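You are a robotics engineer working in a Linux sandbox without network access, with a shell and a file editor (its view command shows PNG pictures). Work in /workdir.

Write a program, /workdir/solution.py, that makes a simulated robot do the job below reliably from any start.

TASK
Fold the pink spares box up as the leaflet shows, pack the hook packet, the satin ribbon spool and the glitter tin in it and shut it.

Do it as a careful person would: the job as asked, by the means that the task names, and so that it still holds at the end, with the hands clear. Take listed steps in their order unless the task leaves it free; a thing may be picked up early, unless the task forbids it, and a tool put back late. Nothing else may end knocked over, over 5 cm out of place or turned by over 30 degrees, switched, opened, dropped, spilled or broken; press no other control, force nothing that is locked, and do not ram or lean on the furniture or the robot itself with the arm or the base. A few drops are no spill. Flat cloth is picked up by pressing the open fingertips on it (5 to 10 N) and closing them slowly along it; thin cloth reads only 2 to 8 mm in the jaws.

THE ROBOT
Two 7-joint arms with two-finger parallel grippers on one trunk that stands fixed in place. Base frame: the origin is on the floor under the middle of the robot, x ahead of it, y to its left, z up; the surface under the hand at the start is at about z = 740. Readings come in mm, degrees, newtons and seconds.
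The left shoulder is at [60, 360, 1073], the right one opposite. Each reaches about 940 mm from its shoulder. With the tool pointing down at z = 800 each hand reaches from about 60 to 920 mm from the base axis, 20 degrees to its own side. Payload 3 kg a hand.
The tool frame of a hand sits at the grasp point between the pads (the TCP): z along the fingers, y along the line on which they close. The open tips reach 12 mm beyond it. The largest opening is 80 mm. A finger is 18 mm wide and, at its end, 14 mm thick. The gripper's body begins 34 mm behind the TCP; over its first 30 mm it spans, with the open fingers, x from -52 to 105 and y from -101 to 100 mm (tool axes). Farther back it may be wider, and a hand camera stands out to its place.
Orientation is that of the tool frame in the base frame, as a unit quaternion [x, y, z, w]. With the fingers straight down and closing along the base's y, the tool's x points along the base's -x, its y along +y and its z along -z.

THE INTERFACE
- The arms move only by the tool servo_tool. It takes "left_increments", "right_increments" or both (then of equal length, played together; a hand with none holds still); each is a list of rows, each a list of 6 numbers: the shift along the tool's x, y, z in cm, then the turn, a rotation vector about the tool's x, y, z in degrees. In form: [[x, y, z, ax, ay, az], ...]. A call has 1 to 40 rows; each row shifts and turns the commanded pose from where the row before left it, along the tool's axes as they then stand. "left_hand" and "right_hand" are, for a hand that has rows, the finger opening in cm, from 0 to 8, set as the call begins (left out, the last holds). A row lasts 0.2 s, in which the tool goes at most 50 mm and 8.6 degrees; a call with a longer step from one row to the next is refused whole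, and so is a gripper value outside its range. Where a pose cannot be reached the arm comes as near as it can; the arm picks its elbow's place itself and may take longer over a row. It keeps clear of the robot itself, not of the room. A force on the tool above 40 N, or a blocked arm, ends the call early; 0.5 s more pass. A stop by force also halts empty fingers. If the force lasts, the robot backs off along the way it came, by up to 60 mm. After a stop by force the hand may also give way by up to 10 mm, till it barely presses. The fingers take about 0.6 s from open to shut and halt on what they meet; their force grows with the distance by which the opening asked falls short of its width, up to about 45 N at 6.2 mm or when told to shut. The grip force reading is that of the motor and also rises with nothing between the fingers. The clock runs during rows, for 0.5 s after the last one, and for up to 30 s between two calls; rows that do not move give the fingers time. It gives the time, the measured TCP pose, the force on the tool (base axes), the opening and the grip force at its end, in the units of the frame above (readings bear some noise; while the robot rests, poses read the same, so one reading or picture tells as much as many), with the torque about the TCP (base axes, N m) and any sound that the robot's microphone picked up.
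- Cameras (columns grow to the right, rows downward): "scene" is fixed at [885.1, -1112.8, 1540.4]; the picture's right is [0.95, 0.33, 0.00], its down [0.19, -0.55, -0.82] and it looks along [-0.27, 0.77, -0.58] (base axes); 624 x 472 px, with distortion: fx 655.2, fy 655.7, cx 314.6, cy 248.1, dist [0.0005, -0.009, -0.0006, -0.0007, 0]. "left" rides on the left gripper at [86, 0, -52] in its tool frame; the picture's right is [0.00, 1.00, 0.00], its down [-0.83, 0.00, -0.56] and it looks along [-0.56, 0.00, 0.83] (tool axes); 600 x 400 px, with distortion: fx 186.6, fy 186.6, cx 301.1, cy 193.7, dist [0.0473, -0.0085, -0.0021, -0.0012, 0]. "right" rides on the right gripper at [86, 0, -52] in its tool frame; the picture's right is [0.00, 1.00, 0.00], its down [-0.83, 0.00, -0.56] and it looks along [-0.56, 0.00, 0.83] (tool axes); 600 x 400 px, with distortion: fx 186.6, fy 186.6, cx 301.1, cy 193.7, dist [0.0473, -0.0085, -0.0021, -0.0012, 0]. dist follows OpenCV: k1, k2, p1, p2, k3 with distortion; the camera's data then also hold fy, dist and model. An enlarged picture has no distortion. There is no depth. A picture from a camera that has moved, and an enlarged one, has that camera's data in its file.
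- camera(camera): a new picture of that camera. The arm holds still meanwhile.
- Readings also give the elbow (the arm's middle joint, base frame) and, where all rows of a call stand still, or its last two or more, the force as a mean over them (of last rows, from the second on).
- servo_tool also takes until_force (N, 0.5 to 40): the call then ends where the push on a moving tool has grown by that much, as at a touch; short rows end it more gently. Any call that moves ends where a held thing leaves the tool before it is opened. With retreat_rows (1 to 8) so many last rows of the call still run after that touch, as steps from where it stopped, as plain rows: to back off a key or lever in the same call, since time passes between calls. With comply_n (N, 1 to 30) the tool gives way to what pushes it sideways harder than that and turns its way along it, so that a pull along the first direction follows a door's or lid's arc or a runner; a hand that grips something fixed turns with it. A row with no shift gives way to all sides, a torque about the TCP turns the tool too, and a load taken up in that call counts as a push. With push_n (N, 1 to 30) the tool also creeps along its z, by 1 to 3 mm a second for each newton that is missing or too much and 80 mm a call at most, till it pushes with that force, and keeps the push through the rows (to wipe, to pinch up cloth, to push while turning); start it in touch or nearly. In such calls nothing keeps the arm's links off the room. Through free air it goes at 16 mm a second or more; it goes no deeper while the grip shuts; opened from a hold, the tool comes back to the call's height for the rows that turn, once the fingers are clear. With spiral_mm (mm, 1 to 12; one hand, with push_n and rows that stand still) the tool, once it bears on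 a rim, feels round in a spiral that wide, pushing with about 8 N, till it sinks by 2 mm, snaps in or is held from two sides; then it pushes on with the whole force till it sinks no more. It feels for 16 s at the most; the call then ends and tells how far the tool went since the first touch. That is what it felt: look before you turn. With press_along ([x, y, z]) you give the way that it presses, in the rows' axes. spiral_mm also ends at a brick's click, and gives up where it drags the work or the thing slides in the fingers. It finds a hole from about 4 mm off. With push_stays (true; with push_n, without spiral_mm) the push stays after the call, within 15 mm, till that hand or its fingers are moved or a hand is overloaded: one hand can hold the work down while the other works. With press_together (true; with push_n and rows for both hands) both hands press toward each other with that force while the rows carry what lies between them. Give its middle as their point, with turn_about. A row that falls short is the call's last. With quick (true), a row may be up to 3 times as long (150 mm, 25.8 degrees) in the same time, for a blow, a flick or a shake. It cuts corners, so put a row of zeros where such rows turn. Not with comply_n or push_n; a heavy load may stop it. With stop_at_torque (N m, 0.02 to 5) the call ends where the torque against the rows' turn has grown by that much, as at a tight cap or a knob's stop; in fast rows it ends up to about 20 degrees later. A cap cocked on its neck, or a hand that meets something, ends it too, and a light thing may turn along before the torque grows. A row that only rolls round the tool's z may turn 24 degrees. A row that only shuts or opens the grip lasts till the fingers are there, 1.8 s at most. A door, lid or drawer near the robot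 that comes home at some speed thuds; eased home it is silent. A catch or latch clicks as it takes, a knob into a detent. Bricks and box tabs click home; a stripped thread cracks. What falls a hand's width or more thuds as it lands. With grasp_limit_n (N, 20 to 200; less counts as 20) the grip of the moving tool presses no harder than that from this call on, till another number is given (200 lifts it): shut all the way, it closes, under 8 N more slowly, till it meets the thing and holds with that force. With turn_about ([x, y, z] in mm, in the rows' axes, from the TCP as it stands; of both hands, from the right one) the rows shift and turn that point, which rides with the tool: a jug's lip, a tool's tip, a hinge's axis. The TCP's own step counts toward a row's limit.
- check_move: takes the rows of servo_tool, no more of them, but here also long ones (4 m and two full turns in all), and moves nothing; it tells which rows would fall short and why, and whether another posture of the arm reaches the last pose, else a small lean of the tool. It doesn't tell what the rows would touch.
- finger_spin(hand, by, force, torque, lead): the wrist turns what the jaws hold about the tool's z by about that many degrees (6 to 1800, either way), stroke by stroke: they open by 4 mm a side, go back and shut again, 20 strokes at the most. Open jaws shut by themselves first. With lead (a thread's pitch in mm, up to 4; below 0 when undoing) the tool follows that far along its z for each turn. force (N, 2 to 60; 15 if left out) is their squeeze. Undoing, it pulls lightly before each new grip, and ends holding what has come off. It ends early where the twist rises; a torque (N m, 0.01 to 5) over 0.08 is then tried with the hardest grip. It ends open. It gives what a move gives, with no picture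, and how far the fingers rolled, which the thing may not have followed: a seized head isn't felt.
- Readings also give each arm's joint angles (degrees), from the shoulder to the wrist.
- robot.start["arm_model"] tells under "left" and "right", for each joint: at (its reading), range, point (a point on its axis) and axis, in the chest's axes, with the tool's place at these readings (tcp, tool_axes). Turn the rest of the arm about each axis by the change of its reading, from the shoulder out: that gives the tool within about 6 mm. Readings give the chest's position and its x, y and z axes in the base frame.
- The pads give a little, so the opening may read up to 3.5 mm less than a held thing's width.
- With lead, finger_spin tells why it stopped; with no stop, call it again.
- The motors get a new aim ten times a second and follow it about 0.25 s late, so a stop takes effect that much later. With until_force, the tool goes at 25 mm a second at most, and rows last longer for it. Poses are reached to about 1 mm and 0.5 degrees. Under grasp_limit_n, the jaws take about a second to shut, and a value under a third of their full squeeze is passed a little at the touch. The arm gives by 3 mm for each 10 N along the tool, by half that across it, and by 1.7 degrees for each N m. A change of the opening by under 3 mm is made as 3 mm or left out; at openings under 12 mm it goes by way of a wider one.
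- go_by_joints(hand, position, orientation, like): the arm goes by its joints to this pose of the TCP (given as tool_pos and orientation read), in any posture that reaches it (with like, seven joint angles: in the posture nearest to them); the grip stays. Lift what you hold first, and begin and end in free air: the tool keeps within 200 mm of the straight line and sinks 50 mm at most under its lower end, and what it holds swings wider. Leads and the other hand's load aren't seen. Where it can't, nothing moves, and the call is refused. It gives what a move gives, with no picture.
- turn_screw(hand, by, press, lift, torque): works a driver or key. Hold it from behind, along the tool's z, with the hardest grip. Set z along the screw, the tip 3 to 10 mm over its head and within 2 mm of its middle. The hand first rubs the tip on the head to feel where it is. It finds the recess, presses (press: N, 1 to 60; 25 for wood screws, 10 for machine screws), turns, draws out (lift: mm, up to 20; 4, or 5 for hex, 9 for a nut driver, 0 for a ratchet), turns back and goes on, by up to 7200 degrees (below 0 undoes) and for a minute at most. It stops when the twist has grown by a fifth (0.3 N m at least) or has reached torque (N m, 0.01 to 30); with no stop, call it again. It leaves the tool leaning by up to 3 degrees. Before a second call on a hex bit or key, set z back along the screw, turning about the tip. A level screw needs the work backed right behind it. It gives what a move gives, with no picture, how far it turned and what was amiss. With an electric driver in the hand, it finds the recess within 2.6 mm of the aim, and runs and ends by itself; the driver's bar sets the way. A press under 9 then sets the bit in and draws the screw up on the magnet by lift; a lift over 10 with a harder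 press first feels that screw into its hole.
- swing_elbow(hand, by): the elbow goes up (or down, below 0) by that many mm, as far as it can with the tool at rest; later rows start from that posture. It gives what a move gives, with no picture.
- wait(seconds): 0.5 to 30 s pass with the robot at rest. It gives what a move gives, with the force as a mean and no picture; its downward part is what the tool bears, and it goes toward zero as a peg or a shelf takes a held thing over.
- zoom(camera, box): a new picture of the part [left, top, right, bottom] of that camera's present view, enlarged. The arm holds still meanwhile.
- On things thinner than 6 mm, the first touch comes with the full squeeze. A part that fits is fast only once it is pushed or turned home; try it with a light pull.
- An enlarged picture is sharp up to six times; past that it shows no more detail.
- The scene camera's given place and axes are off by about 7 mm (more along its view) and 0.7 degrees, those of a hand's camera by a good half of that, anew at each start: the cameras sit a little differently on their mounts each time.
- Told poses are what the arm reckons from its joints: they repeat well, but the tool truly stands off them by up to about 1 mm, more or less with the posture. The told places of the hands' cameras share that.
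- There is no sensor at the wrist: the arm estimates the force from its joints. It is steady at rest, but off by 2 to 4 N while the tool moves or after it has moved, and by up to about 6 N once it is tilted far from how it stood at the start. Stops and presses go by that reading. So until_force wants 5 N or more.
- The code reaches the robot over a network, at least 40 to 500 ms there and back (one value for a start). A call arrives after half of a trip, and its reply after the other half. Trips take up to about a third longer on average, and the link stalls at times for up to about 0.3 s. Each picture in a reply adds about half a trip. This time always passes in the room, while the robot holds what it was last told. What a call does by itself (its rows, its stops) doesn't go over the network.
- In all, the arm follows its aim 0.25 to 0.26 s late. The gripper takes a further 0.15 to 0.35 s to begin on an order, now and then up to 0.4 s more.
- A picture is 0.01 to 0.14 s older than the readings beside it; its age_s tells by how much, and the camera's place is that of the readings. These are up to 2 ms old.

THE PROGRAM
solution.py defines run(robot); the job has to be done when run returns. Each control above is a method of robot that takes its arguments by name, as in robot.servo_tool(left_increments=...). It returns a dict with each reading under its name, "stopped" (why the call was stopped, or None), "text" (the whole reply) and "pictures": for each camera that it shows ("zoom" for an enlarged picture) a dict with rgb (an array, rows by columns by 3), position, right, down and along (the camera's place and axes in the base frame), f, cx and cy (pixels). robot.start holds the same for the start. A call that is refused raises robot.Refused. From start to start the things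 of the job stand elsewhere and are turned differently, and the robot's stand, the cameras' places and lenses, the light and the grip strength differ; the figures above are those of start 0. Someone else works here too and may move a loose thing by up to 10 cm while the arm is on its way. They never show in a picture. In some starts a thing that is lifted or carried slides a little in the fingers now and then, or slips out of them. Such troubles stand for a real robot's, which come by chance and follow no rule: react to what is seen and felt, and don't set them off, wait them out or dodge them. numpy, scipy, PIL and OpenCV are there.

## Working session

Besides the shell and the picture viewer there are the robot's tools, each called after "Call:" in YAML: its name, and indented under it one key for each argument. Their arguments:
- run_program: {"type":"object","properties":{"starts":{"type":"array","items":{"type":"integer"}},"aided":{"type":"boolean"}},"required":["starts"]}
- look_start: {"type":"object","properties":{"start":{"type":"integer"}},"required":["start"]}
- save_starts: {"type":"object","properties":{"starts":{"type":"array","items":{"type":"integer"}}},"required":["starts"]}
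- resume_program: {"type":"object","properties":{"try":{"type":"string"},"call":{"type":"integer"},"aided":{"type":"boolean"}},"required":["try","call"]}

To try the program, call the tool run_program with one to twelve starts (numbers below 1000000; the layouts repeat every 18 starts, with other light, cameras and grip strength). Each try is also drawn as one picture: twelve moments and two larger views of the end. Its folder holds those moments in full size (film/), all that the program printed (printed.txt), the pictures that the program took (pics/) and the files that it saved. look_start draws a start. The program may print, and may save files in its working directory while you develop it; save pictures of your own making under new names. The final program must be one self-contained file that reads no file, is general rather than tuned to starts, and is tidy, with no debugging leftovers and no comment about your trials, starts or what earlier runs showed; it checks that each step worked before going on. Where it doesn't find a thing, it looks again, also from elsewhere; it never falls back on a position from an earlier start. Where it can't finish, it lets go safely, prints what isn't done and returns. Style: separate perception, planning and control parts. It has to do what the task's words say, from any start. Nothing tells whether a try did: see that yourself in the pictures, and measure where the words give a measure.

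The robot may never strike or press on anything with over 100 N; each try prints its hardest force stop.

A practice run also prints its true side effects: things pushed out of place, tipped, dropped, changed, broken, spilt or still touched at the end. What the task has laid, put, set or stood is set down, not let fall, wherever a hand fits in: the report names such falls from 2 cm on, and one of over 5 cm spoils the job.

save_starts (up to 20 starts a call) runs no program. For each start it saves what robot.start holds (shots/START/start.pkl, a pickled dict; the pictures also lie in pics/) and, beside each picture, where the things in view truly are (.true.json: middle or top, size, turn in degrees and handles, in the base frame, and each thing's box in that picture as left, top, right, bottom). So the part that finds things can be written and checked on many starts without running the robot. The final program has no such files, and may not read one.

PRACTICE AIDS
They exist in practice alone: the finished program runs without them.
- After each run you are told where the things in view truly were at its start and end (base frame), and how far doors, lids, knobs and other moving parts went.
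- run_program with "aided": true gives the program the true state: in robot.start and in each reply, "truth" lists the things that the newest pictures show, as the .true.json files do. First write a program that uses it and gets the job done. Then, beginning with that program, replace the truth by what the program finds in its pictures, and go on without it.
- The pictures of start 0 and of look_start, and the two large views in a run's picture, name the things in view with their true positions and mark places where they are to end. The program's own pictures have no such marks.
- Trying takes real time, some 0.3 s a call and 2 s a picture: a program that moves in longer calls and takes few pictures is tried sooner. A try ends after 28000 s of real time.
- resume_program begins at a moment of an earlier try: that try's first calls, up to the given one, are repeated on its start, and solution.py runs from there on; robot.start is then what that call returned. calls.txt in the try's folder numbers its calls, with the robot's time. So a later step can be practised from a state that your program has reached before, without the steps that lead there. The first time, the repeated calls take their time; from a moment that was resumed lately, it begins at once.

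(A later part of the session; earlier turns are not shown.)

```bash
cd /workdir; cat src/a_geom.py
```

```text
"""Folds the pink mailer box, packs three things in it and shuts it (units: mm, degrees, N)."""
import itertools
from collections import namedtuple

import cv2
import numpy as np
from scipy.spatial import ConvexHull, cKDTree
from scipy.spatial.transform import Rotation

# ======================================================================== geometry

X, Y, Z = np.eye(3)
HANDS = ('left', 'right')
TABLE_Z = 740.0
TIP = 12.2        # fingertips beyond the TCP
FINGER = 14.0     # thickness of a fingertip
HALF_PAD = 9.0    # half the width of a fingertip


def vec(*v):
    return np.array(v, float)


def unit(v):
    return np.asarray(v, float) / np.linalg.norm(v)


def rot(axis, degrees):
    return Rotation.from_rotvec(unit(axis) * np.radians(degrees)).as_matrix()


def heading(degrees):
    return rot(Z, degrees) @ X


def pointing_down(closing):
    """Tool orientation with the fingers straight down and closing along a level direction."""
    return np.column_stack([np.cross(closing, -Z), closing, -Z])


def leaned(R, toward, degrees):
    """The orientation R with the wrist tipped toward a level direction."""
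    return rot(np.cross(Z, toward), degrees) @ R


def other(hand):
    return 'right' if hand == 'left' else 'left'


def between(a, b, step, turn):
    """Poses from a (left out) to b, no more than step and turn apart."""
    rv = Rotation.from_matrix(a[1].T @ b[1]).as_rotvec()
    n = max(1, int(np.ceil(max(np.linalg.norm(b[0] - a[0]) / step, np.degrees(np.linalg.norm(rv)) / turn) - 1e-6)))
    return [(a[0] + (b[0] - a[0]) * k / n, a[1] @ Rotation.from_rotvec(rv * k / n).as_matrix())
            for k in range(1, n + 1)]


class Unfinished(Exception):
    """The job cannot go on."""


# ======================================================================== the box
# Box frame: origin on the table under the middle of the base, y toward the lid.

CARD = 3.0
Panel = namedtuple('Panel', 'parent hinge out outline')


def _panels():
    def both(half):
        return half + [(-x, y) for x, y in reversed(half)]

    ear = [(88.5, 63.2), (135, 63.2), (135, 103), (125, 122), (88.5, 122)]
    wing = [(82, 123), (98, 129), (110, 140), (119, 155), (124.5, 172), (124.5, 217), (82, 233)]
    table = [('base', None, (0, 0), (0, 1), both([(86.5, -66.5), (86.5, 66.5)])),
             ('front', 'base', (0, -66.5), (0, -1), both([(86, -66.5), (86, -118)])),
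             ('top', 'front', (0, -118), (0, -1), both([(82, -118), (82, -125)])),
             ('inner', 'top', (0, -125), (0, -1), both([(82, -125), (81, -172)])),
             ('back', 'base', (0, 66.5), (0, 1), both([(86, 66.5), (86, 118)])),
             ('lid', 'back', (0, 118), (0, 1), both([(82, 118), (82, 241)])),
             ('flap', 'lid', (0, 241), (0, 1), both([(77, 241), (65.5, 283)]))]
    for s, tag in ((1, '+'), (-1, '-')):
        table += [('side' + tag, 'base', (s * 86.5, 0), (s, 0),
                   [(s * 86.5, -63.2), (s * 137, -63.2), (s * 137, 63.2), (s * 86.5, 63.2)]),
                  ('front ear' + tag, 'side' + tag, (s * 112, -63.2), (0, -1), [(s * x, -y) for x, y in ear]),
                  ('back ear' + tag, 'side' + tag, (s * 112, 63.2), (0, 1), [(s * x, y) for x, y in ear]),
                  ('wing' + tag, 'lid', (s * 82, 195), (s, 0), [(s * x, y) for x, y in wing])]
    return {name: Panel(parent, vec(*hinge, CARD / 2), vec(*out, 0), np.array([(x, y, CARD / 2) for x, y in outline]))
            for name, parent, hinge, out, outline in table}


PANELS = _panels()
BORDERS = {name: ConvexHull(panel.outline[:, :2]).equations for name, panel in PANELS.items()}


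def panel_frames(angles):
    """For each panel the motion (R, t) that takes it from the flat blank to where these crease angles put it."""
    frames = {'base': (np.eye(3), np.zeros(3))}
    for name, panel in PANELS.items():
        if panel.parent:
            R, t = frames[panel.parent]
            axis = np.cross(panel.out, Z)
            fold = cv2.Rodrigues(axis * np.radians(angles.get(name, 0.0)))[0]
            frames[name] = (R @ fold, t + R @ (panel.hinge - fold @ panel.hinge))
    return frames


def distance_to_card(points, angles):
    """Distance from points in the box frame to the nearest panel."""
    nearest = np.full(points.shape[:-1], np.inf)
    for name, (R, t) in panel_frames(angles).items():
        flat = (points - t) @ R
        beyond = np.maximum((flat[..., :2] @ BORDERS[name][:, :2].T + BORDERS[name][:, 2]).max(-1), 0)
        nearest = np.minimum(nearest, np.hypot(beyond, flat[..., 2] - CARD / 2) - CARD / 2)
    return nearest


class Box:
    """Where the box stands and how far its creases are folded."""

    def __init__(self, x, y, yaw, angles=None, z=TABLE_Z):
        self.origin, self.yaw, self.angles = vec(x, y, z), yaw, dict(angles or {})
        self.R = rot(Z, yaw)

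    def to_world(self, points):
        return points @ self.R.T + self.origin

    def from_world(self, points):
        return (points - self.origin) @ self.R

    def place(self, pose):
        return self.to_world(pose[0]), self.R @ pose[1]


class Block:
    """A cuboid in the room that the arms have to keep off."""

    def __init__(self, centre, axes, size):
        self.centre, self.axes, self.half = centre, axes, vec(*size) / 2

    def distance(self, points):
        excess = np.abs((points - self.centre) @ self.axes) - self.half
        return np.linalg.norm(np.maximum(excess, 0), axis=-1) + np.minimum(excess.max(-1), 0)


def leaflet_blocks(foot, yaw):
    """The leaflet on its stand, from the middle of its foot and the way along it, and the wall at its back."""
    level = rot(Z, yaw)
    board = level @ rot(X, 63)
    return [Block(foot + 148 * board[:, 1], board, (420, 297, 6)), Block(foot + level @ vec(0, 400, 500), level, (3000, 400, 2000))]


# ======================================================================== the arms

def _hand_balls():
    """Balls (x, y, z, radius in the tool frame) that fill the hand and the link that carries it."""
    balls = [(0, y, 66, 20) for y in range(-81, 82, 18)] + [(0, y, 100, 27) for y in range(-75, 76, 25)]
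    balls += [(-39, y, h, 14) for y in (-22, 0, 22) for h in (70, 86)]
    balls += [(96, 0, 77, 19), (70, 0, 90, 8), (48, 0, 100, 8), (0, -62, 163, 28), (0, 80, 140, 20)]
    balls += [(0, 0, h, 46) for h in (160, 195, 230, 265)]
    return np.array([(x, y, TIP - h, r) for x, y, h, r in balls], float)


HAND_BALLS = _hand_balls()
HAND_RADII = HAND_BALLS[:, 3]
FINGER_RADII = vec(11, 13, 11, 13)
FOREARM_BALLS = np.array([(0, -25, 52), (0, 20, 55), (0, 72, 53), (-55, 62, 52), (-115, 48, 54), (-175, 32, 58),
                          (-60, 0, 50), (-240, 5, 60), (-300, 0, 58)], float)     # along it, inward, radius
ARM_RADII = np.concatenate([HAND_RADII, FOREARM_BALLS[:, 2], [72, 68, 68, 68]])


def finger_balls(opening):
    """Centres (tool frame) of the balls of FINGER_RADII, which fill the fingers above their pads."""
    return np.array([(0, side * (opening / 2 + out), TIP - h) for side in (1, -1) for out, h in ((8, 21), (15, 35))])


class Arm:
    """Kinematics and bulk of one arm. The methods work on stacks of postures."""

    def __init__(self, start, hand):
        model = start['arm_model'][hand]
        chest, at = np.array(start['chest axes'], float).T, np.array(start['chest position'], float)
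        self.zero = np.array(model['at'], float)
        self.low, self.high = np.array(model['range'], float).T
        self.axes = np.array([unit(chest @ a) for a in model['axis']])
        self.points = np.array(model['point'], float) @ chest.T + at
        self.tcp, self.tool = chest @ model['tcp'] + at, chest @ np.array(model['tool_axes'], float).T
        self.cross = np.array([np.cross(np.eye(3), a) for a in self.axes])
        self.shoulder = self.points[0]
        self.inward = -np.sign(self.shoulder[1])

    def forward(self, q):
        """TCP, tool axes, and a point and the axis of each joint."""
        turn = np.radians(q - self.zero)[:, :, None, None]
        turns = np.eye(3) + np.sin(turn) * self.cross + (1 - np.cos(turn)) * (self.cross @ self.cross)
        R, t = np.tile(np.eye(3), (len(q), 1, 1)), np.zeros((len(q), 3))
        points, axes = [], []
        for i in range(7):
            points.append(R @ self.points[i] + t)
            axes.append(R @ self.axes[i])
            R = R @ turns[:, i]
            t = points[-1] - R @ self.points[i]
        return R @ self.tcp + t, R @ self.tool, np.stack(points, 1), np.stack(axes, 1)

    def inverse(self, p, R, q, steps, swivel=None):
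        """Postures near q that reach the poses, and by how much they miss them."""
        for step in range(steps):
            tcp, tool, points, axes = self.forward(q)
            error = np.concatenate([(p - tcp) / 300, Rotation.from_matrix(R @ tool.transpose(0, 2, 1)).as_rotvec()], 1)
            Jt = np.concatenate([np.cross(axes, tcp[:, None] - points) / 300, axes], 2)
            J = Jt.transpose(0, 2, 1)
            dq = np.zeros(q.shape + (1,))
            if swivel is not None and step < steps - 4:
                dq[:, 2, 0] = 0.6 * np.radians(swivel - q[:, 2])
            dq = (dq + Jt @ np.linalg.solve(J @ Jt + 1e-3 * np.eye(6), error[..., None] - J @ dq))[..., 0]
            dq *= np.minimum(1, 0.5 / (np.abs(dq).max(1, keepdims=True) + 1e-9))
            q = np.clip(q + np.degrees(dq), self.low, self.high)
        return q, 300 * np.linalg.norm(error, axis=1)

    def postures(self, p, R, swivel):
        """Elbow-up postures for the poses, with the last joint as near to the middle of its range as can be."""
        q = np.tile(vec(0, 20, 0, 120, 0, 45, 0), (len(p), 1))
        q[:, 0] = self.axes[0, 2] * np.degrees(np.arctan2(p[:, 1] - self.shoulder[1], p[:, 0] - self.shoulder[0]))
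        _, tool, _, axes = self.forward(q)
        roll = np.degrees(np.arctan2((R[:, :, 0] * tool[:, :, 1]).sum(1), (R[:, :, 0] * tool[:, :, 0]).sum(1)))
        roll *= (axes[:, 6] * tool[:, :, 2]).sum(1)
        middle = (self.low[6] + self.high[6]) / 2
        q[:, 6] = np.clip((roll - middle + 180) % 360 - 180 + middle, self.low[6], self.high[6])
        return self.inverse(p, R, q, 22, swivel)

    def trip(self, start, end):
        """The tool's poses as the joints go evenly between postures, and the posture that the servo would end in."""
        tcp = self.forward(np.array([start, end]))[0]
        count = int(max(np.abs(end - start).max() / 12, np.linalg.norm(tcp[1] - tcp[0]) / 40)) + 2
        share = (1 - np.cos(np.linspace(0, np.pi, count + 1)[1:])) / 4 + np.linspace(0, 0.5, count + 1)[1:]
        p, R, _, _ = self.forward(start + share[:, None] * (end - start))
        q = start[None]
        for i in range(count):
            q = self.inverse(p[i:i + 1], R[i:i + 1], q, 3)[0]
        return list(zip(p, R)), q[0]

    def margin(self, q):
        """Degrees left to the nearest joint limit or to a stretched elbow."""
        return np.minimum(np.minimum(q - self.low, self.high - q).min(-1), q[..., 3] - 32)

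    def balls(self, q):
        """Centres of the balls of ARM_RADII."""
        tcp, tool, points, axes = self.forward(q)
        elbow, wrist = points[:, 3], points[:, 4]
        along = axes[:, 4] * np.sign(((wrist - elbow) * axes[:, 4]).sum(1))[:, None]
        links = [wrist + a * along + self.inward * b * axes[:, 5] for a, b, _ in FOREARM_BALLS]
        links += [elbow] + [self.shoulder + k * (points[:, 2] - self.shoulder) for k in (0.2, 0.5, 0.8)]
        hand = tcp[:, None] + HAND_BALLS[:, :3] @ tool.transpose(0, 2, 1)
        return np.concatenate([hand, np.stack(links, 1)], 1)


def gap_between(sweep, stands):
    """Least gap between the sweep of one arm and each of the stands of the other (stacks of ball centres)."""
    balls = np.column_stack([sweep.reshape(-1, 3), np.tile(ARM_RADII, len(sweep))])
    balls = balls[np.unique(np.round(balls / 8), axis=0, return_index=True)[1]]
    gaps = np.full(stands.shape[:2], np.inf)
    for radius in np.unique(ARM_RADII):
        gaps = np.minimum(gaps, cKDTree(balls[balls[:, 3] == radius, :3]).query(stands, distance_upper_bound=radius + 130)[0] - radius)
    return np.minimum((gaps - ARM_RADII).min(1), 58)
```

```bash
cd /workdir; cat src/b_see.py; cat dev/p1.py
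```

```text
# ======================================================================== perception: pictures

def ramp(value, low, high):
    return np.clip((value - low) / (high - low), 0, 1)


def sample(image, pixels):
    """Values of an image at a table of pixel positions; zero outside it."""
    pixels = pixels.astype(np.float32)
    return cv2.remap(image.astype(np.float32), pixels[..., 0], pixels[..., 1], cv2.INTER_LINEAR)


class View:
    """A picture freed of distortion, with the camera that took it and the parts that the robot does not hide."""

    def __init__(self, picture, mount, robot_balls):
        self.mount = mount          # how the camera is off its told place: shift and turn in its own axes
        self.told = vec(*picture['position']), np.column_stack([unit(picture[k]) for k in ('right', 'down', 'along')])
        self.K = np.array([[picture['f'], 0, picture['cx']], [0, picture.get('fy', picture['f']), picture['cy']], [0, 0, 1]])
        self.size = picture['rgb'].shape[1::-1]
        maps = cv2.initUndistortRectifyMap(self.K, np.array(picture.get('dist', np.zeros(5))), None, self.K, self.size, cv2.CV_32FC1)
        self.rgb = cv2.remap(picture['rgb'].astype(np.float32), *maps, cv2.INTER_CUBIC, borderMode=cv2.BORDER_REPLICATE)
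        inside = (maps[0] > 1) & (maps[0] < self.size[0] - 2) & (maps[1] > 1) & (maps[1] < self.size[1] - 2)
        self.clear = inside & ~self.hidden_by(*robot_balls)
        r, g, b = cv2.split(cv2.GaussianBlur(self.rgb, (0, 0), 0.7))
        self.redness = r - g
        self.pink = ramp((r - g) / (r + g + 12), 0.07, 0.13) * ramp((b - g) / (np.abs(r - g) + 6), -0.4, -0.25) * ramp((r - b) / (r + b + 12), 0, 0.03)

    def camera(self, mount=None):
        mount = self.mount if mount is None else mount
        position, axes = self.told
        return position + axes @ mount[:3], axes @ cv2.Rodrigues(np.radians(mount[3:]))[0]

    def project(self, points, mount=None):
        position, axes = self.camera(mount)
        local = (points - position) @ axes @ self.K.T
        return local[..., :2] / np.maximum(local[..., 2:], 1e-3)

    def rays(self, pixels):
        return np.concatenate([pixels, np.ones_like(pixels[..., :1])], -1) @ np.linalg.inv(self.K).T @ self.camera()[1].T

    def on_level(self, pixels, z):
        position, rays = self.camera()[0], self.rays(pixels)
        return position + rays * ((z - position[2]) / rays[..., 2])[..., None]

    def level_to_pixels(self, z):
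        """The homography from (x, y) at a height to the picture."""
        position, axes = self.camera()
        return self.K @ axes.T @ np.column_stack([X, Y, z * Z - position])

    def hidden_by(self, centres, radii):
        rays = self.rays(np.mgrid[1.5:self.size[0]:4, 1.5:self.size[1]:4].T)
        rays /= np.linalg.norm(rays, axis=-1, keepdims=True)
        toward = centres - self.camera()[0]
        distance = np.linalg.norm(toward, axis=1)
        apart = distance > radii + 14
        cosine = np.sqrt(1 - (radii[apart] / distance[apart]) ** 2)
        hidden = (rays @ (toward[apart] / distance[apart, None]).T > cosine).any(-1)
        return cv2.resize(cv2.dilate(hidden.astype(np.uint8), np.ones((3, 3))), self.size, interpolation=cv2.INTER_NEAREST) > 0

    def fill(self, image, corners, value):
        """Paints a flat convex polygon, cut off just ahead of the camera."""
        position, axes = self.camera()
        depth = (corners - position) @ axes[:, 2] - 8
        kept = []
        for a, b, da, db in zip(corners, np.roll(corners, -1, 0), depth, np.roll(depth, -1)):
            kept += [a] * int(da > 0) + ([a + (b - a) * da / (da - db)] if da * db < 0 else [])
        if len(kept) > 2:
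            cv2.fillConvexPoly(image, np.round(self.project(np.array(kept)) * 16).astype(np.int32), value, shift=4)


class Plan:
    """A top view of a square piece of a level."""

    def __init__(self, middle, half, cell):
        self.corner, self.cell, self.count = middle[:2] - half, cell, int(2 * half / cell) + 1

    def warp(self, view, image, z):
        to_level = np.array([[self.cell, 0, self.corner[0]], [0, self.cell, self.corner[1]], [0, 0, 1]])
        homography = view.level_to_pixels(z) @ to_level
        ahead = np.mgrid[:self.count, :self.count].T @ homography[2, :2] + homography[2, 2] > 1
        top = cv2.warpPerspective(image.astype(np.float32), homography, (self.count,) * 2, flags=cv2.INTER_LINEAR | cv2.WARP_INVERSE_MAP)
        return (top.T * ahead.T).T

    def place(self, column, row):
        return self.corner + self.cell * vec(column, row)


# ======================================================================== perception: the box

def _edge_samples(outline, step=4.0):
    """Points along a panel's outline, and points a little way outside them."""
    points, beyond = [], []
    for a, b in zip(outline, np.roll(outline, -1, 0)):
        out = unit(np.cross(b - a, Z))
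        out *= np.sign(out @ (a - outline.mean(0)))
        count = int(np.linalg.norm(b - a) / step)
        for share in (np.arange(count)[1:] / count if count > 2 else []):
            points.append(a + share * (b - a))
            beyond.append(out)
    return np.array(points), np.array(beyond)


EDGE_SAMPLES = {name: _edge_samples(panel.outline) for name, panel in PANELS.items()}
Edges = namedtuple('Edges', 'names points pixels normals')      # points as on the flat blank, and where they are seen


def world_frames(box):
    return {name: (box.R @ R, box.to_world(t)) for name, (R, t) in panel_frames(box.angles).items()}


def facing(view, frame):
    """The offset from a panel's middle plane to the face that the camera sees."""
    R, t = frame
    return CARD / 2 * Z * np.sign((view.camera()[0] - t) @ R[:, 2] - CARD / 2)


def draw(view, box):
    """The box as the camera would see it: each panel's number, and 0 beside it."""
    labels = np.zeros(view.size[::-1], np.uint8)
    frames = world_frames(box)
    corners = {name: (PANELS[name].outline + facing(view, frames[name])) @ R.T + t for name, (R, t) in frames.items()}
    for name in sorted(corners, key=lambda name: corners[name][:, 2].mean()):
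        view.fill(labels, corners[name], list(PANELS).index(name) + 1)
    return labels


def find_edges(view, box, reach):
    """Pairs points of the box's outline with the nearest border of pink in the picture."""
    labels, frames = draw(view, box), world_frames(box)
    names, points, placed, beyond = [], [], [], []
    for name, (R, t) in frames.items():
        flat = EDGE_SAMPLES[name][0] + facing(view, frames[name])
        names += [name] * len(flat)
        points.append(flat)
        placed.append(flat @ R.T + t)
        beyond.append(np.stack([EDGE_SAMPLES[name][1] @ R.T, np.cross(EDGE_SAMPLES[name][1], Z) @ R.T], 1))
    names, points, placed, beyond = np.array(names), np.concatenate(points), np.concatenate(placed), np.concatenate(beyond)
    pixels = view.project(placed)
    outward, along = (view.project(placed + 0.5 * beyond[:, i]) - pixels for i in (0, 1))
    normals = along[:, ::-1] * (1, -1) / (np.linalg.norm(along, axis=1, keepdims=True) + 1e-9)
    normals *= np.sign((normals * outward).sum(1))[:, None]

    def across(image, offsets):
        return sample(image, pixels[:, None] + offsets[:, None] * normals[:, None])

    on_outline = (across(labels > 0, vec(-2.5, -4)).min(1) > 0.9) & (across(labels > 0, vec(2.5, 4, 6)).max(1) < 0.1)
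    offsets = np.arange(-reach - 4, reach + 4.1, 0.5)
    red, pink, clear = (across(image, offsets) for image in (view.redness, view.pink, view.clear))
    fall = red[:, 6:-10] - red[:, 10:-6]
    border = (pink[:, 2:-14] > 0.6) & (pink[:, :-16] > 0.6) & (pink[:, 14:-2] < 0.45) & (pink[:, 16:] < 0.45) & (clear[:, :-16] * clear[:, 16:] > 0.99)
    best = np.argmax(fall * border / (1 + (offsets[8:-8] / reach) ** 2), 1)
    rows = np.arange(len(best))
    window = np.clip(best[:, None] + np.arange(-4, 5), 0, fall.shape[1] - 1)
    weight = np.maximum(fall[rows[:, None], window] - 0.4 * fall[rows, best, None], 1e-6)
    shift = (weight * offsets[8:-8][window]).sum(1) / weight.sum(1)
    found = on_outline & border[rows, best]
    return Edges(names[found], points[found], (pixels + shift[:, None] * normals)[found], normals[found])


def fit_box(views, box, loose=(), calibrate=False, reaches=(10, 5, 3)):
    """Fits the box's place, its loose creases and, if asked, the cameras' mounts and the table's height to pictures."""
    mounts = list({id(view.mount): view.mount for view in views}.values()) if calibrate else []
    guess = np.concatenate([box.origin, [box.yaw], [box.angles.get(name, 0) for name in loose], *[0 * m for m in mounts]])
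    spread = np.concatenate([[25, 25, 8 if calibrate else 0.02, 8], [6] * len(loose), *[[5, 5, 6, 0.6, 0.6, 0.6]] * len(mounts)])
    values = np.concatenate([guess[:4 + len(loose)], *mounts])

    def unpack(values):
        fitted = Box(*values[:2], values[3], {**box.angles, **dict(zip(loose, values[4:]))}, values[2])
        return fitted, {id(mount): m for mount, m in zip(mounts, values[4 + len(loose):].reshape(-1, 6))}

    def misses(values, matches):
        fitted, offsets = unpack(values)
        frames, errors = world_frames(fitted), []
        for view, edges in zip(views, matches):
            placed = np.empty_like(edges.points)
            for name in set(edges.names):
                placed[edges.names == name] = edges.points[edges.names == name] @ frames[name][0].T + frames[name][1]
            errors.append(((view.project(placed, offsets.get(id(view.mount))) - edges.pixels) * edges.normals).sum(1))
        return np.concatenate(errors)

    for reach in reaches:
        matches = [find_edges(view, unpack(values)[0], reach) for view in views]
        for _ in range(3):
            error = misses(values, matches)
            slopes = np.array([misses(values + 0.05 * step, matches) - error for step in np.eye(len(values))]) / 0.05
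            weight = 0.2 / (1 + (error / (0.22 * reach)) ** 2)
            stiffness = (slopes * weight) @ slopes.T + np.diag(spread ** -2)
            values = values - np.linalg.solve(stiffness, (slopes * weight) @ error + (values - guess) / spread ** 2)
        for mount in mounts:
            mount[:] = unpack(values)[1][id(mount)]
    return unpack(values)[0], np.sqrt(np.diag(np.linalg.inv(stiffness)))[:4 + len(loose)], misses(values, matches)


def search_box(views, box, reach, turns):
    """The place of the box that explains the pink in the pictures best, from a search over the table."""
    cell, half = 4.0, 330
    plan, z = Plan(box.origin, reach + half, cell), box.origin[2] + CARD
    scores = np.zeros((len(turns), plan.count, plan.count))
    for view in views:
        eye = view.camera()[0]
        evidence = plan.warp(view, (2 * view.pink - 1) * view.clear, z)
        for i, turn in enumerate(turns):
            shape = np.zeros((2 * int(half / cell) + 1,) * 2, np.uint8)
            for name, (R, t) in world_frames(Box(*box.origin[:2], box.yaw + turn, box.angles, box.origin[2])).items():
                corners = PANELS[name].outline @ R.T + t
                cast = eye + (corners - eye) * ((eye[2] - z) / np.maximum(eye[2] - corners[:, 2:], 30))
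                cv2.fillConvexPoly(shape, np.round((cast - box.origin)[:, :2] / cell + int(half / cell)).astype(np.int32), 1)
            scores[i] += cv2.filter2D(evidence, -1, 2.0 * shape - cv2.dilate(shape, np.ones((9, 9))), borderType=cv2.BORDER_CONSTANT)
    edge = int(half / cell)
    scores = scores[:, edge:-edge, edge:-edge]
    i, row, column = np.unravel_index(scores.argmax(), scores.shape)
    return Box(*plan.place(column + edge, row + edge), box.yaw + turns[i], box.angles, box.origin[2])


def mismatch(view, box):
    """The share of the box's picture that is not pink, or of its surroundings that is."""
    shape = (draw(view, box) > 0).astype(np.uint8)
    near = (cv2.dilate(shape, np.ones((21, 21))) > 0) & view.clear
    return np.abs(shape - view.pink)[near].sum() / max(near.sum(), 1) if near.sum() > 2000 else 1.0
import sys,pickle,time
exec(''.join(open(f'/workdir/src/{f}').read() for f in('a_geom.py','b_see.py')))
np.set_printoptions(precision=1,suppress=True,linewidth=200)
def robot_balls(arms,reading):
    C=[];r=[]
    for h,arm in arms.items():
        q=np.array(reading[h+'_joint angles'],float)[None]; p=np.array(reading[h+'_tool_pos']); R=Rotation.from_quat(reading[h+'_orientation']).as_matrix(); w=reading[h+'_grip_width']
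        tips=np.array([(0,s*(w/2+7),TIP-hh) for s in(1,-1) for hh in(6,13)]); F=np.vstack([finger_balls(w),tips])
        C+=[arm.balls(q)[0],p+F@R.T]; r+=[ARM_RADII+3,np.r_[FINGER_RADII+3,[12]*4]]
    return np.vstack(C),np.concatenate(r)
def load(run):
    D=pickle.load(open(f'/workdir/runs/{run}/looks.pkl','rb')); arms={h:Arm(D['start'],h) for h in HANDS}; mounts={h:np.zeros(6) for h in HANDS}
    V=[]
    for l in D['looks']:
        v=View(l['pic'],mounts[l['hand']],robot_balls(arms,l['reading'])); v.l=l; V.append(v)
    return D,V,mounts
def overlay(v,box):
    im=v.rgb.clip(0,255).astype(np.uint8).copy(); im[~v.clear]=im[~v.clear]*0.6+np.array([0,0,80]); E=find_edges(v,box,3)
    lab=draw(v,box); c=cv2.Canny((lab>0).astype(np.uint8)*255,50,100)>0; im[c]=(255,255,0)
    for p in E.pixels: im[int(round(p[1])),int(round(p[0]))]=(0,255,0)
    return im
def sheet(ims,cols,name='/workdir/dev/m.png',scale=1):
    ims=[cv2.resize(i,None,fx=scale,fy=scale,interpolation=cv2.INTER_AREA) for i in ims]; ims+=[ims[0]*0]*(-len(ims)%cols)
    cv2.imwrite(name,np.vstack([np.hstack(ims[i:i+cols]) for i in range(0,len(ims),cols)])[...,::-1])
if __name__=='__main__':
  for n in sys.argv[1:]:
    D,V,M=load(f'057_start{n}'); t=time.time(); T=D['looks'][-1]['truth']
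    b=search_box([V[0],V[4]],Box(600,0,0),400,np.arange(0,360,5.)); t1=time.time()-t
    b1,_,e=fit_box(V,b,calibrate=True,reaches=(12,8,4,3,2.5))
    b2,sd,e=fit_box([v for v in V if v.l['tag']=='calib'],b1,calibrate=True,reaches=(3,2.5))
    res=[]
    for k in('side+','side-','front','back','lid','flap'):
        if k in T: res.append(np.array(T[k]['pivot'])-b2.to_world(PANELS[k].hinge))
    print(n,b.origin,b.yaw,'->',b2.origin,round(b2.yaw,2),'sd',sd.round(2),'err',np.mean(res,0),len(e),'rms %.2f'%np.sqrt(np.mean(e**2)),M['left'],M['right'],'%.1f %.1f s'%(t1,time.time()-t))
    print('   single',[(fit_box([v],b2)[0].origin-b2.origin)[:2].round(1).tolist() for v in V[::2]],[round(mismatch(v,b2),2) for v in V[::2]])
  sheet([overlay(v,b2) for v in V[0:1]+V[4:5]+V[8:12]],3,scale=.8)
```

```bash
cd /workdir; cat src/c_plan.py
```

```text
# ======================================================================== planning: strokes
# A stroke is a list of legs; a leg is one servo call. All poses are in the box frame.

Key = namedtuple('Key', 'p R angles')                       # a pose, and the creases as they stand by then
Leg = namedtuple('Leg', 'keys opening options', defaults=(None, {}))
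Way = namedtuple('Way', 'cost legs')                        # one way of making a stroke

HOVER = 125.0
WIDE = 80.0
PRISED = 48.0


class Crease:
    """A level crease, and the stretch of card beyond it. Angles count from the table."""

    def __init__(self, hinge, out, length):
        self.hinge, self.out, self.length, self.along = hinge, out, length, np.cross(out, Z)

    @classmethod
    def of(cls, name, shift=0.0):
        panel = PANELS[name]
        return cls(panel.hinge + shift * np.cross(panel.out, Z), panel.out, ((panel.outline - panel.hinge) @ panel.out).max())

    def direction(self, angle):
        return self.out * np.cos(np.radians(angle)) + Z * np.sin(np.radians(angle))

    def face(self, angle, radius):
        """The point of the card's outer face at this radius."""
        return self.hinge + radius * self.direction(angle) - CARD / 2 * self.direction(angle + 90)


def key(point, R, spot, angles):
    """The pose that brings a spot of the hand (tool frame) to a point."""
    return Key(point - R @ spot, R, angles)


def moved(k, shift):
    return Key(k.p + shift, k.R, k.angles)


def raised(k, height):
    return moved(k, height * Z)


def low_corner(R):
    """Where along the tool's x the fingertips are lowest."""
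    return -HALF_PAD * np.sign(R[2, 0]) if abs(R[2, 0]) > 0.02 else 0.0


def hold_ways(places, headings, leans, opening=WIDE, height=CARD, force=28):
    """Ways to press the box on the table with both fingertips."""
    ways = []
    for (x, y), angle, lean in itertools.product(places, headings, leans):
        R = pointing_down(heading(angle))
        R = leaned(R, R[:, 0], lean)
        down = key(vec(x, y, height), R, vec(low_corner(R), 0, TIP), None)
        keys = [moved(raised(down, 14), -gap * R[:, 2]) for gap in (HOVER - 14, 36, 16)] + [raised(down, h) for h in (14, 5, 0)]
        ways.append(Way(abs(lean) / 20, [Leg(keys, opening, {'hold': force})]))
    return ways


def view_ways(target, headings, height, lean=0):
    """Ways to hold a hand's camera over a point, with the camera to the side of these headings."""
    ways = []
    for (rank, angle), ahead in itertools.product(enumerate(headings), (70, 20, 120)):
        R = leaned(pointing_down(heading(angle - 90)), heading(angle), lean)
        ways.append(Way(rank / 2 + abs(ahead - 70) / 50, [Leg([Key(target + ahead * heading(angle) + height * Z, R, {})], WIDE)]))
    return ways


class Pusher:
    """A flat of a fingertip that faces a crease from outside: the pad of the outer finger, or the flanks of both."""

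    def __init__(self, crease, flip, sway, folded, opening=0):
        self.crease, self.flip, self.folded, self.opening = crease, flip, folded, opening
        self.upright = leaned(pointing_down(flip * (crease.out if opening else crease.along)), crease.along, sway)
        self.thickness = FINGER if opening else 2 * HALF_PAD

    def at(self, point, tilt, angle):
        R = leaned(self.upright, self.crease.out, tilt)
        if self.opening:
            return key(point, R, vec(low_corner(R), self.flip * self.opening / 2, TIP), self.folded(angle))
        return key(point, R, vec(-HALF_PAD * np.sign(R[:, 0] @ self.crease.out), 0, TIP), self.folded(angle))

    def by_edge(self, steps):
        """Keys at (distance out, height) from the foot of the flat panel's edge."""
        edge = self.crease.face(0, self.crease.length)
        return [self.at(edge + out * self.crease.out + height * Z, 4, 0) for out, height in steps]

    def push(self, angle, tilt, depth, squeeze):
        """The key that has the card at an angle: up to about upright by its edge, beyond that by its face."""
        crease = self.crease
        if angle < 90 - tilt:
            point = crease.face(angle, crease.length) - depth * (rot(crease.along, -tilt) @ Z)
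        else:
            point = crease.face(angle, crease.length - depth)
            point = point - max(self.thickness * np.sin(np.radians(angle + tilt - 180)), 0) * crease.direction(angle + 90)
        return self.at(point - squeeze * crease.out, tilt, angle)


def prise_ways(name, angles, shifts, squeeze):
    """Ways to take a flat panel up by friction on its edge, far enough for the crease to keep a bend."""
    ways = []
    for shift, flip, sway, opening in itertools.product(shifts, (1, -1), (0, 10, -10), (WIDE, 62)):
        pad = Pusher(Crease.of(name, shift), flip, sway, lambda angle: {**angles, name: angle}, opening)
        push, again = ({'push': -force * pad.crease.out} for force in (squeeze, squeeze - 4))
        lift = [pad.push(a, 4, 2, 0) for a in np.linspace(3, PRISED, 18)]
        legs = [Leg(pad.by_edge([(10, HOVER), (7, 22)]), opening), Leg(pad.by_edge([(7, 8), (7, 2), (7, 0), (4, -0.5), (1, -0.5)])),
                Leg(pad.by_edge([(1, -0.5)] * 7), None, push), Leg(lift[:11], None, push),
                Leg(pad.by_edge([(3, 17), (7, 10), (7, 3), (5, 0), (2, 0)])),
                Leg(pad.by_edge([(2, 0)] * 6), None, again), Leg(lift[:13], None, {**again, 'dwell': 2}),
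                Leg(pad.by_edge([(-5, 19), (2, 14), (8, 14), (8, 45), (8, HOVER)]))]
        ways.append(Way(abs(sway) / 8 + abs(shift - shifts[0]) / 60 + (opening < WIDE), legs))
    return ways


def overfold_ways(name, angles, shifts, peak, force):
    """Ways to push a raised panel over and press it down, so that it springs back to about upright."""
    ways = []
    for shift, flip, lean in itertools.product(shifts, (1, -1), (12, 22)):
        flank = Pusher(Crease.of(name, shift), flip, 0, lambda angle: {**angles, name: angle})
        crease = flank.crease

        def arc(steps):
            return [flank.push(a, np.interp(a, (35, 75), (2, lean)), 9, 0) for a in steps]

        low = max(angles[name] - 10, 12)
        start = moved(arc([low])[0], 9 * crease.out)
        press = -force * crease.direction(90 - (180 - peak) / 2)
        back = arc(np.linspace(peak, 70, 7)[1:])
        legs = [Leg([raised(start, HOVER), raised(start, 25), raised(start, 6), start], 0),
                Leg(arc(np.linspace(low, peak, 22)), None, {'press': press} if force else {'dwell': 5}),
                Leg(back + [raised(back[-1], 45), raised(back[-1], HOVER - 30)])]
        ways.append(Way(abs(lean - 12) / 20 + abs(shift - shifts[0]) / 60, legs))
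    return ways


def outside(name, state, y, x=0.0):
    """Where a point of a panel's outer face, given as on the flat blank, is in this state."""
    R, t = panel_frames(state)[name]
    return R @ vec(x, y, 0) + t


def swing_ways(angles):
    """Ways to stand the back wall up by pushing the far end of the lid from behind."""
    ways = []
    crease = Crease(PANELS['back'].hinge, Y, 174.5)
    for x, flip, tilt in itertools.product((0, 30, -30), (1, -1), (33, 25, 42)):
        flank = Pusher(Crease(crease.hinge + x * X, Y, crease.length), flip, 0, lambda angle: {**angles, 'back': angle})

        def arc(steps):
            return [flank.push(a, np.interp(a, (55, 90), (tilt, 20)), np.interp(a, (25, 90), (16, 13)), 0) for a in steps]

        up, down = arc(np.linspace(angles['back'], 89, 16)), arc(np.linspace(89, 46, 8)[1:])
        start, end = moved(up[0], 22 * Y), moved(down[-1], 16 * Y)
        above = moved(start, -60 * start.R[:, 2])
        legs = [Leg([raised(above, 30), above, start], 0), Leg(up, None, {'dwell': 6}), Leg(down + [end, raised(end, 60)])]
        ways.append(Way(abs(x) / 60 + abs(tilt - 33) / 15, legs))
    return ways


def shut_ways(angles):
    """Ways to swing the lid over with the rear finger, tuck its flap in with the front one and press it home."""
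    ways = []
    back, lid, flap = (angles.get(name, 0) for name in ('back', 'lid', 'flap'))
    for x, flip in itertools.product((0, 20, -20, 40, -40), (1, -1)):
        def tool(tilt):
            return leaned(pointing_down(flip * Y), Y, tilt)

        def rear(back, lid, depth, tilt, opening, gap=0.0, flap=flap):
            state = {**angles, 'back': back, 'lid': lid, 'flap': flap}
            point = outside('lid', state, 241 - depth, x)
            if back + lid < 90 - tilt:
                point = outside('lid', state, 241, x) + depth * tool(tilt)[:, 2]
            return key(point + gap * flip * tool(tilt)[:, 1], tool(tilt), vec(0, flip * opening / 2, TIP), state)

        def front(back, lid, flap, radius=32):
            state = {**angles, 'back': back, 'lid': lid, 'flap': flap}
            tip = outside('flap', state, 241 + radius, x)
            along = unit(outside('lid', state, 118) - outside('lid', state, 241))
            foot = outside('lid', state, 241, x) + np.cross(X, along)
            foot = foot + along * ((tip - foot) @ along)
            span = foot + along * np.sqrt(66 ** 2 - ((tip - foot) ** 2).sum()) - tip
            return key(tip, tool(-np.degrees(np.arctan2(span[2], span[1]))), vec(0, -flip * 33, TIP), state)

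        start = rear(back, lid, 11, 46, WIDE, 22)
        above = moved(start, -60 * start.R[:, 2])
        stand = [rear(a, lid, np.interp(a, (45, 90), (11, 20)), np.interp(a, (45, 90), (46, 20)), WIDE) for a in np.linspace(back, 90, 10)]
        over = [rear(90, a, np.interp(a, (5, 50), (20, 38)), 20, WIDE) for a in np.linspace(lid, 58, 15)[1:]]
        tuck = [front(*step) for step in ((90, 60, flap), (89, 61, flap + 8), (87, 63, 70), (86, 65, 80), (85, 66, 90), (85, 67, 99), (85, 68, 107),
                                          (85, 70, 111), (85, 73, 111), (85, 76, 111, 30), (85, 79, 110, 25), (85, 82, 106, 20), (85, 85, 95, 14))]
        held = tuck[-1].p + tuck[-1].R @ vec(0, flip * 33, TIP)
        clear = key(held, tool(0), vec(0, flip * WIDE / 2, TIP), tuck[-1].angles)
        home = [rear(85, a, 62, np.interp(a, (86, 92), (0, 10)), WIDE, flap=90) for a in np.linspace(87, 96, 6)]
        legs = [Leg([raised(above, 30), above, start], WIDE), Leg(stand + over), Leg(tuck[:1] * 2, 66), Leg(tuck[1:]), Leg([clear], WIDE),
                Leg(home, None, {'release': True, 'press': -14 * Z}), Leg([raised(home[-1], h) for h in (0, 6, 14, 30, 90)])]
        ways.append(Way(abs(x) / 60, legs))
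    return ways


def steer_legs(name, spot, reach, flip, states, back, dwell):
    """Grips a standing panel at a spot, the fingers along reach (both as on the flat blank), and steers it."""
    held = np.column_stack([np.cross(flip * Z, reach), flip * Z, reach])

    def at(state, short=0.0):
        R, t = panel_frames(state)[name]
        return Key(R @ (spot - short * reach) + t, R @ held, state)

    start, end = at(states[0]), at(back[-1])
    return [Leg([raised(at(states[0], 35), 60), at(states[0], 35), start], 34), Leg([start], 0, {'grasp_limit_n': 20}),
            Leg([at(s) for s in states[1:]], None, {'dwell': dwell}), Leg([at(s) for s in back]), Leg([end], 30),
            Leg([at(back[-1], 35), raised(at(back[-1], 35), 60)])]


def ear_ways(name, angles, peak=147):
    """Ways to turn an ear inward round its upright crease."""
    panel = PANELS[name]
    sign = np.sign(panel.hinge[0])
    spot = vec(sign * 127, panel.hinge[1] + 42 * panel.out[1], CARD / 2)
    angles = {**angles, panel.parent: min(angles[panel.parent], 87)}
    states = [{**angles, name: a} for a in np.linspace(angles.get(name, 0), peak, 19)]
    back = [{**angles, name: a} for a in np.linspace(peak, 0.6 * peak, 8)[1:]]
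    return [Way(abs(sway) / 10, steer_legs(name, spot, rot(Z, sway) @ (-sign * X), flip, states, back, 4))
            for flip in (1, -1) for sway in (0, 12, -12)]


def rolled(angles, front, top, inner):
    return {**angles, 'front': front, 'top': top, 'inner': inner}


def lift_front_ways(angles):
    """Ways to raise the front wall some way by the upright inner wall."""
    top, inner = angles.get('top', 0), angles['inner']
    states = [rolled(angles, front, top, min(inner, 112 - front - top)) for front in np.linspace(angles.get('front', 0), 48, 13)]
    return [Way(abs(sway) / 10 + abs(x) / 60, steer_legs('inner', vec(x, -163, CARD / 2), rot(Z, sway) @ Y, flip, states, states[-2:6:-2], 3))
            for flip in (1, -1) for x in (0, 25, -25, 50, -50) for sway in (0, 12, -12)]


def lift_back_ways(angles):
    """Ways to raise the back wall and the lid some way by a wing."""
    states = [{**angles, 'back': back} for back in np.linspace(angles.get('back', 0), 60, 16)]
    return [Way(abs(sway - 26) / 10, steer_legs(name, vec(sign * 111, 185, CARD / 2), rot(Z, sign * sway) @ (-sign * X), flip, states, states[-2:6:-2], 4))
            for name, sign in (('wing+', 1), ('wing-', -1)) for flip in (1, -1) for sway in (26, 18, 32)]


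def drag_ways(angles, shift, turn):
    """Ways to take the box by its front wall and slide it over the table, by a shift and a turn about its middle."""
    ways = []
    for x, flip, sway in itertools.product((0, 45, -45), (1, -1), (0, 15, -15)):
        grip = Key(vec(x, -63, 40), leaned(pointing_down(flip * Y), X, sway), angles)
        count = int(max(np.linalg.norm(shift) / 12, abs(turn) / 4)) + 2
        keys = [Key(rot(Z, share * turn) @ grip.p + share * shift, rot(Z, share * turn) @ grip.R, {})
                for share in np.linspace(0, 1, count)]
        legs = [Leg([raised(grip, HOVER - 30), raised(grip, 20), grip], 36), Leg([grip], 0, {'grasp_limit_n': 20}), Leg(keys),
                Leg(keys[-1:], 36), Leg([raised(keys[-1], HOVER - 30)])]
        ways.append(Way(abs(x) / 60 + abs(sway) / 10, legs))
    return ways


def roll_front_ways(angles):
    """Ways to stand the front wall up with one pad, roll the inner wall over the ears with the other and press it home."""
    # The tip of the outer pad (y, z), the tilt of the hand, its opening, and the inner crease by then.
    closing = [(-71, 50, 38, 66, 95), (-71, 50, 38, 56, 95), (-71, 50, 38, 46, 95), (-71, 50, 38, 36, 95)]
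    sinking = [(-70.5, 48, 34, 36, 95), (-70, 46, 30, 36, 95), (-70, 44, 27, 36, 95), (-70, 42, 24, 36, 100), (-70, 40, 22, 36, 105)]
    pinching = [(-70, 35, 17, 30, 120), (-70, 30, 12, 24, 135), (-69.5, 24, 6, 18, 150), (-69, 16, 0, 14, 170)]
    ways = []
    for flip, x, sway in itertools.product((1, -1), (0, 25, -25, 48, -48), (0, 12, -12)):
        def at(y, z, tilt, opening, roll, front=88):
            R = leaned(leaned(pointing_down(-flip * Y), X, sway * min(tilt / 20, 1)), -Y, tilt)
            return key(vec(x, y, z), R, vec(0, flip * opening / 2, TIP), rolled(angles, front, 0, roll))

        def behind(front, gap=0.0):
            slope, steep = np.radians(front), np.radians(max(front, 62))
            y, z = vec(-68, 1.5) + 58 * vec(-np.cos(slope), np.sin(slope)) + 9.5 * vec(np.cos(steep), -np.sin(steep))
            return at(y - gap, z, np.interp(front, (20, 60), (28, 38)), WIDE, 100, front)

        start = behind(angles['front'], 14)
        legs = [Leg([raised(start, 90), raised(start, 20), start], WIDE), Leg([behind(a) for a in np.linspace(angles['front'], 87, 14)])]
        legs += [Leg([at(*step)], step[3], {'grasp_limit_n': 200}) for step in closing]
        legs += [Leg([at(*step) for step in sinking], None, {'dwell': 1})]
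        legs += [Leg([at(*step)] * 2, step[3]) for step in pinching]
        ways.append(Way(abs(sway) / 10 + abs(x) / 60, legs))
    return ways


# ======================================================================== planning: arms

Choice = namedtuple('Choice', 'cost hand legs postures')
SWIVELS = (0, 35, -25)
FORBIDDEN = 100


def shortfall(gap, least, wanted):
    """A cost that grows as a gap falls below the wanted one, and forbids it under the least."""
    return np.where(gap < least, FORBIDDEN + least - gap, 4 * (np.maximum(wanted - gap, 0) / (wanted - least)) ** 2)


def held_keys(way):
    """The keys of a stroke during which the other hand holds the box."""
    return [k for leg in itertools.takewhile(lambda leg: 'release' not in leg.options, way.legs) for k in leg.keys]


class Planner:
    """Chooses among ways, hands and postures those that keep clear of limits, card, room and the other arm."""

    def __init__(self, start):
        self.arms = {hand: Arm(start, hand) for hand in HANDS}
        self.obstacles = []

    def rate(self, hand, box, ways, states=None):
        """All ways in all elbow swivels: their choices, and the balls that the arm sweeps."""
        arm = self.arms[hand]
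        keys = [[k for leg in way.legs for k in leg.keys] for way in ways] * len(SWIVELS)
        p = box.to_world(np.array([[k.p for k in row] for row in keys]))
        R = box.R @ np.array([[k.R for k in row] for row in keys])
        swivel = np.repeat(SWIVELS, len(ways))
        q, miss = arm.postures(p[:, 0], R[:, 0], swivel)
        fingers = np.array([finger_balls(way.legs[0].opening) for way in ways] * len(SWIVELS))
        path, balls, card, last, held = [q], [], np.inf, None, 0
        for i in range(p.shape[1]):
            if i:
                big = np.einsum('nij,nij->n', R[:, i], R[:, i - 1]).min() < 2.5
                q, error = arm.inverse(p[:, i], R[:, i], q, 9 if big else 3)
                miss = np.maximum(miss, error)
                path.append(q)
            if last is None or i == p.shape[1] - 1 or np.abs(p[:, i] - last).max() > 12:
                last = p[:, i]
                balls.append(arm.balls(q))
                held += i < len(held_keys(ways[0]))
                local, radii = box.from_world(balls[-1][:, :len(HAND_RADII)]), HAND_RADII
                if states:
                    local = np.concatenate([local, box.from_world(p[:, i, None] + fingers @ R[:, i].transpose(0, 2, 1))], 1)
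                    radii = np.concatenate([radii, FINGER_RADII])
                for angles in states or [keys[0][i].angles]:
                    card = np.minimum(card, (distance_to_card(local, angles) - radii).min(1))
        path, balls = np.stack(path, 1), np.stack(balls, 1)
        cost = np.array([way.cost for way in ways] * len(SWIVELS)) + np.abs(swivel) / 50 + FORBIDDEN * (miss > 1.5)
        cost += shortfall(arm.margin(path).min(1), 3, 18) + shortfall(card, -1, 7)
        cost += shortfall((balls[..., 2] - ARM_RADII).min((1, 2)) - box.origin[2], 21, 30)
        cost += shortfall(self.room_gap(balls), 5, 35)
        return [Choice(c, hand, ways[i % len(ways)].legs, path[i]) for i, c in enumerate(cost)], balls[:, :held]

    def room_gap(self, balls):
        gap = np.full(len(balls), np.inf)
        for block in self.obstacles:
            gap = np.minimum(gap, (block.distance(balls) - ARM_RADII).min((1, 2)))
        return gap

    def ranked(self, hand, box, ways, states=None):
        """The choices that are not forbidden (or else the least bad one), the best first, with their sweeps."""
        choices, balls = self.rate(hand, box, ways, states)
        costs = np.array([c.cost for c in choices])
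        order = np.argsort(costs)[:max(1, (costs < FORBIDDEN).sum())]
        return [choices[i] for i in order], balls[order]

    def alone(self, box, ways, hands=HANDS):
        return min((self.ranked(hand, box, ways)[0][0] for hand in hands), key=lambda c: c.cost)

    def pair(self, box, works, holds, present=None):
        """The best stroke together with the best hold for the other hand. A present hold is kept if it serves."""
        states = list({tuple(round(a / 20) for a in k.angles.values()): k.angles for k in held_keys(works[0])}.values())
        best = (np.inf,)
        for hand in HANDS:
            strokes, sweeps = self.ranked(hand, box, works)
            if strokes[0].cost - 3 > best[0]:
                continue
            grips, stands = self.ranked(other(hand), box, holds, states)
            costs = np.array([c.cost - 3 * (present is not None and c.legs is present.legs and c.hand == present.hand) for c in grips])
            for stroke, sweep in zip(strokes[:30], sweeps):
                hopeful = np.flatnonzero(stroke.cost + costs < best[0])
                if len(hopeful):
                    gaps = gap_between(sweep, stands[hopeful, -1])
                    total = stroke.cost + costs[hopeful] + 2 * shortfall(gaps, 11, 30)
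                    if total.min() < best[0]:
                        best = total.min(), stroke, grips[hopeful[total.argmin()]], gaps[total.argmin()]
        return best

    def beside(self, box, works, hand, others):
        """The best stroke for a hand while the other arm stands in a given posture."""
        strokes, sweeps = self.ranked(hand, box, works)
        stand = self.arms[other(hand)].balls(others[None])
        costs = [c.cost + 2 * shortfall(gap_between(sweep, stand)[0], 8, 30) for c, sweep in zip(strokes[:20], sweeps)]
        return strokes[np.argmin(costs)]._replace(cost=min(costs))

    def park(self, q):
        """A posture drawn back high on the arm's own side, with the hand turned as it is in q."""
        return vec(8, -30, 0, 146, 0, 64, np.clip(q[6], -180, 90))

    def route(self, hand, start, goal, others, box):
        """Postures by way of which an arm gets to a goal, and how near it comes to anything."""
        arm = self.arms[hand]
        stand = self.arms[other(hand)].balls(others[None])

        def lifted(q):
            p, R, _, _ = arm.forward(q[None])
            return arm.inverse(p + 110 * Z + 50 * unit(arm.shoulder - p[0]), R, q[None], 8)[0][0]

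        def gap(stops):
            q = np.concatenate([np.linspace(a, b, 13)[1:] for a, b in zip([start] + stops, stops)])
            balls = arm.balls(q)
            fingertips = arm.forward(q)[0]
            hand_balls = np.concatenate([balls[:, :len(HAND_RADII)], fingertips[:, None]], 1)
            card = distance_to_card(box.from_world(hand_balls), box.angles) - np.append(HAND_RADII, 30)
            return min(gap_between(balls, stand)[0], self.room_gap(balls[None])[0], card.min() + 10)

        routes = [[goal], [lifted(start), goal], [lifted(goal), goal], [lifted(start), lifted(goal), goal], [self.park(start), goal],
                  [lifted(start), self.park(start), self.park(goal), lifted(goal), goal]]
        enough = min(gap([start]), 30)
        best = None
        for stops in routes:
            score = gap(stops)
            if best is None or score > best[1] + 2:
                best = stops, score
            if score >= enough - 2:
                break
        return best

    def in_the_way(self, choice, start, others):
        """Whether the other arm comes near a stroke or the straight trip to it."""
        q = np.concatenate([np.linspace(start, choice.postures[0], 10), choice.postures[::3]])
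        return gap_between(self.arms[choice.hand].balls(q), self.arms[other(choice.hand)].balls(others[None]))[0] < 35
```

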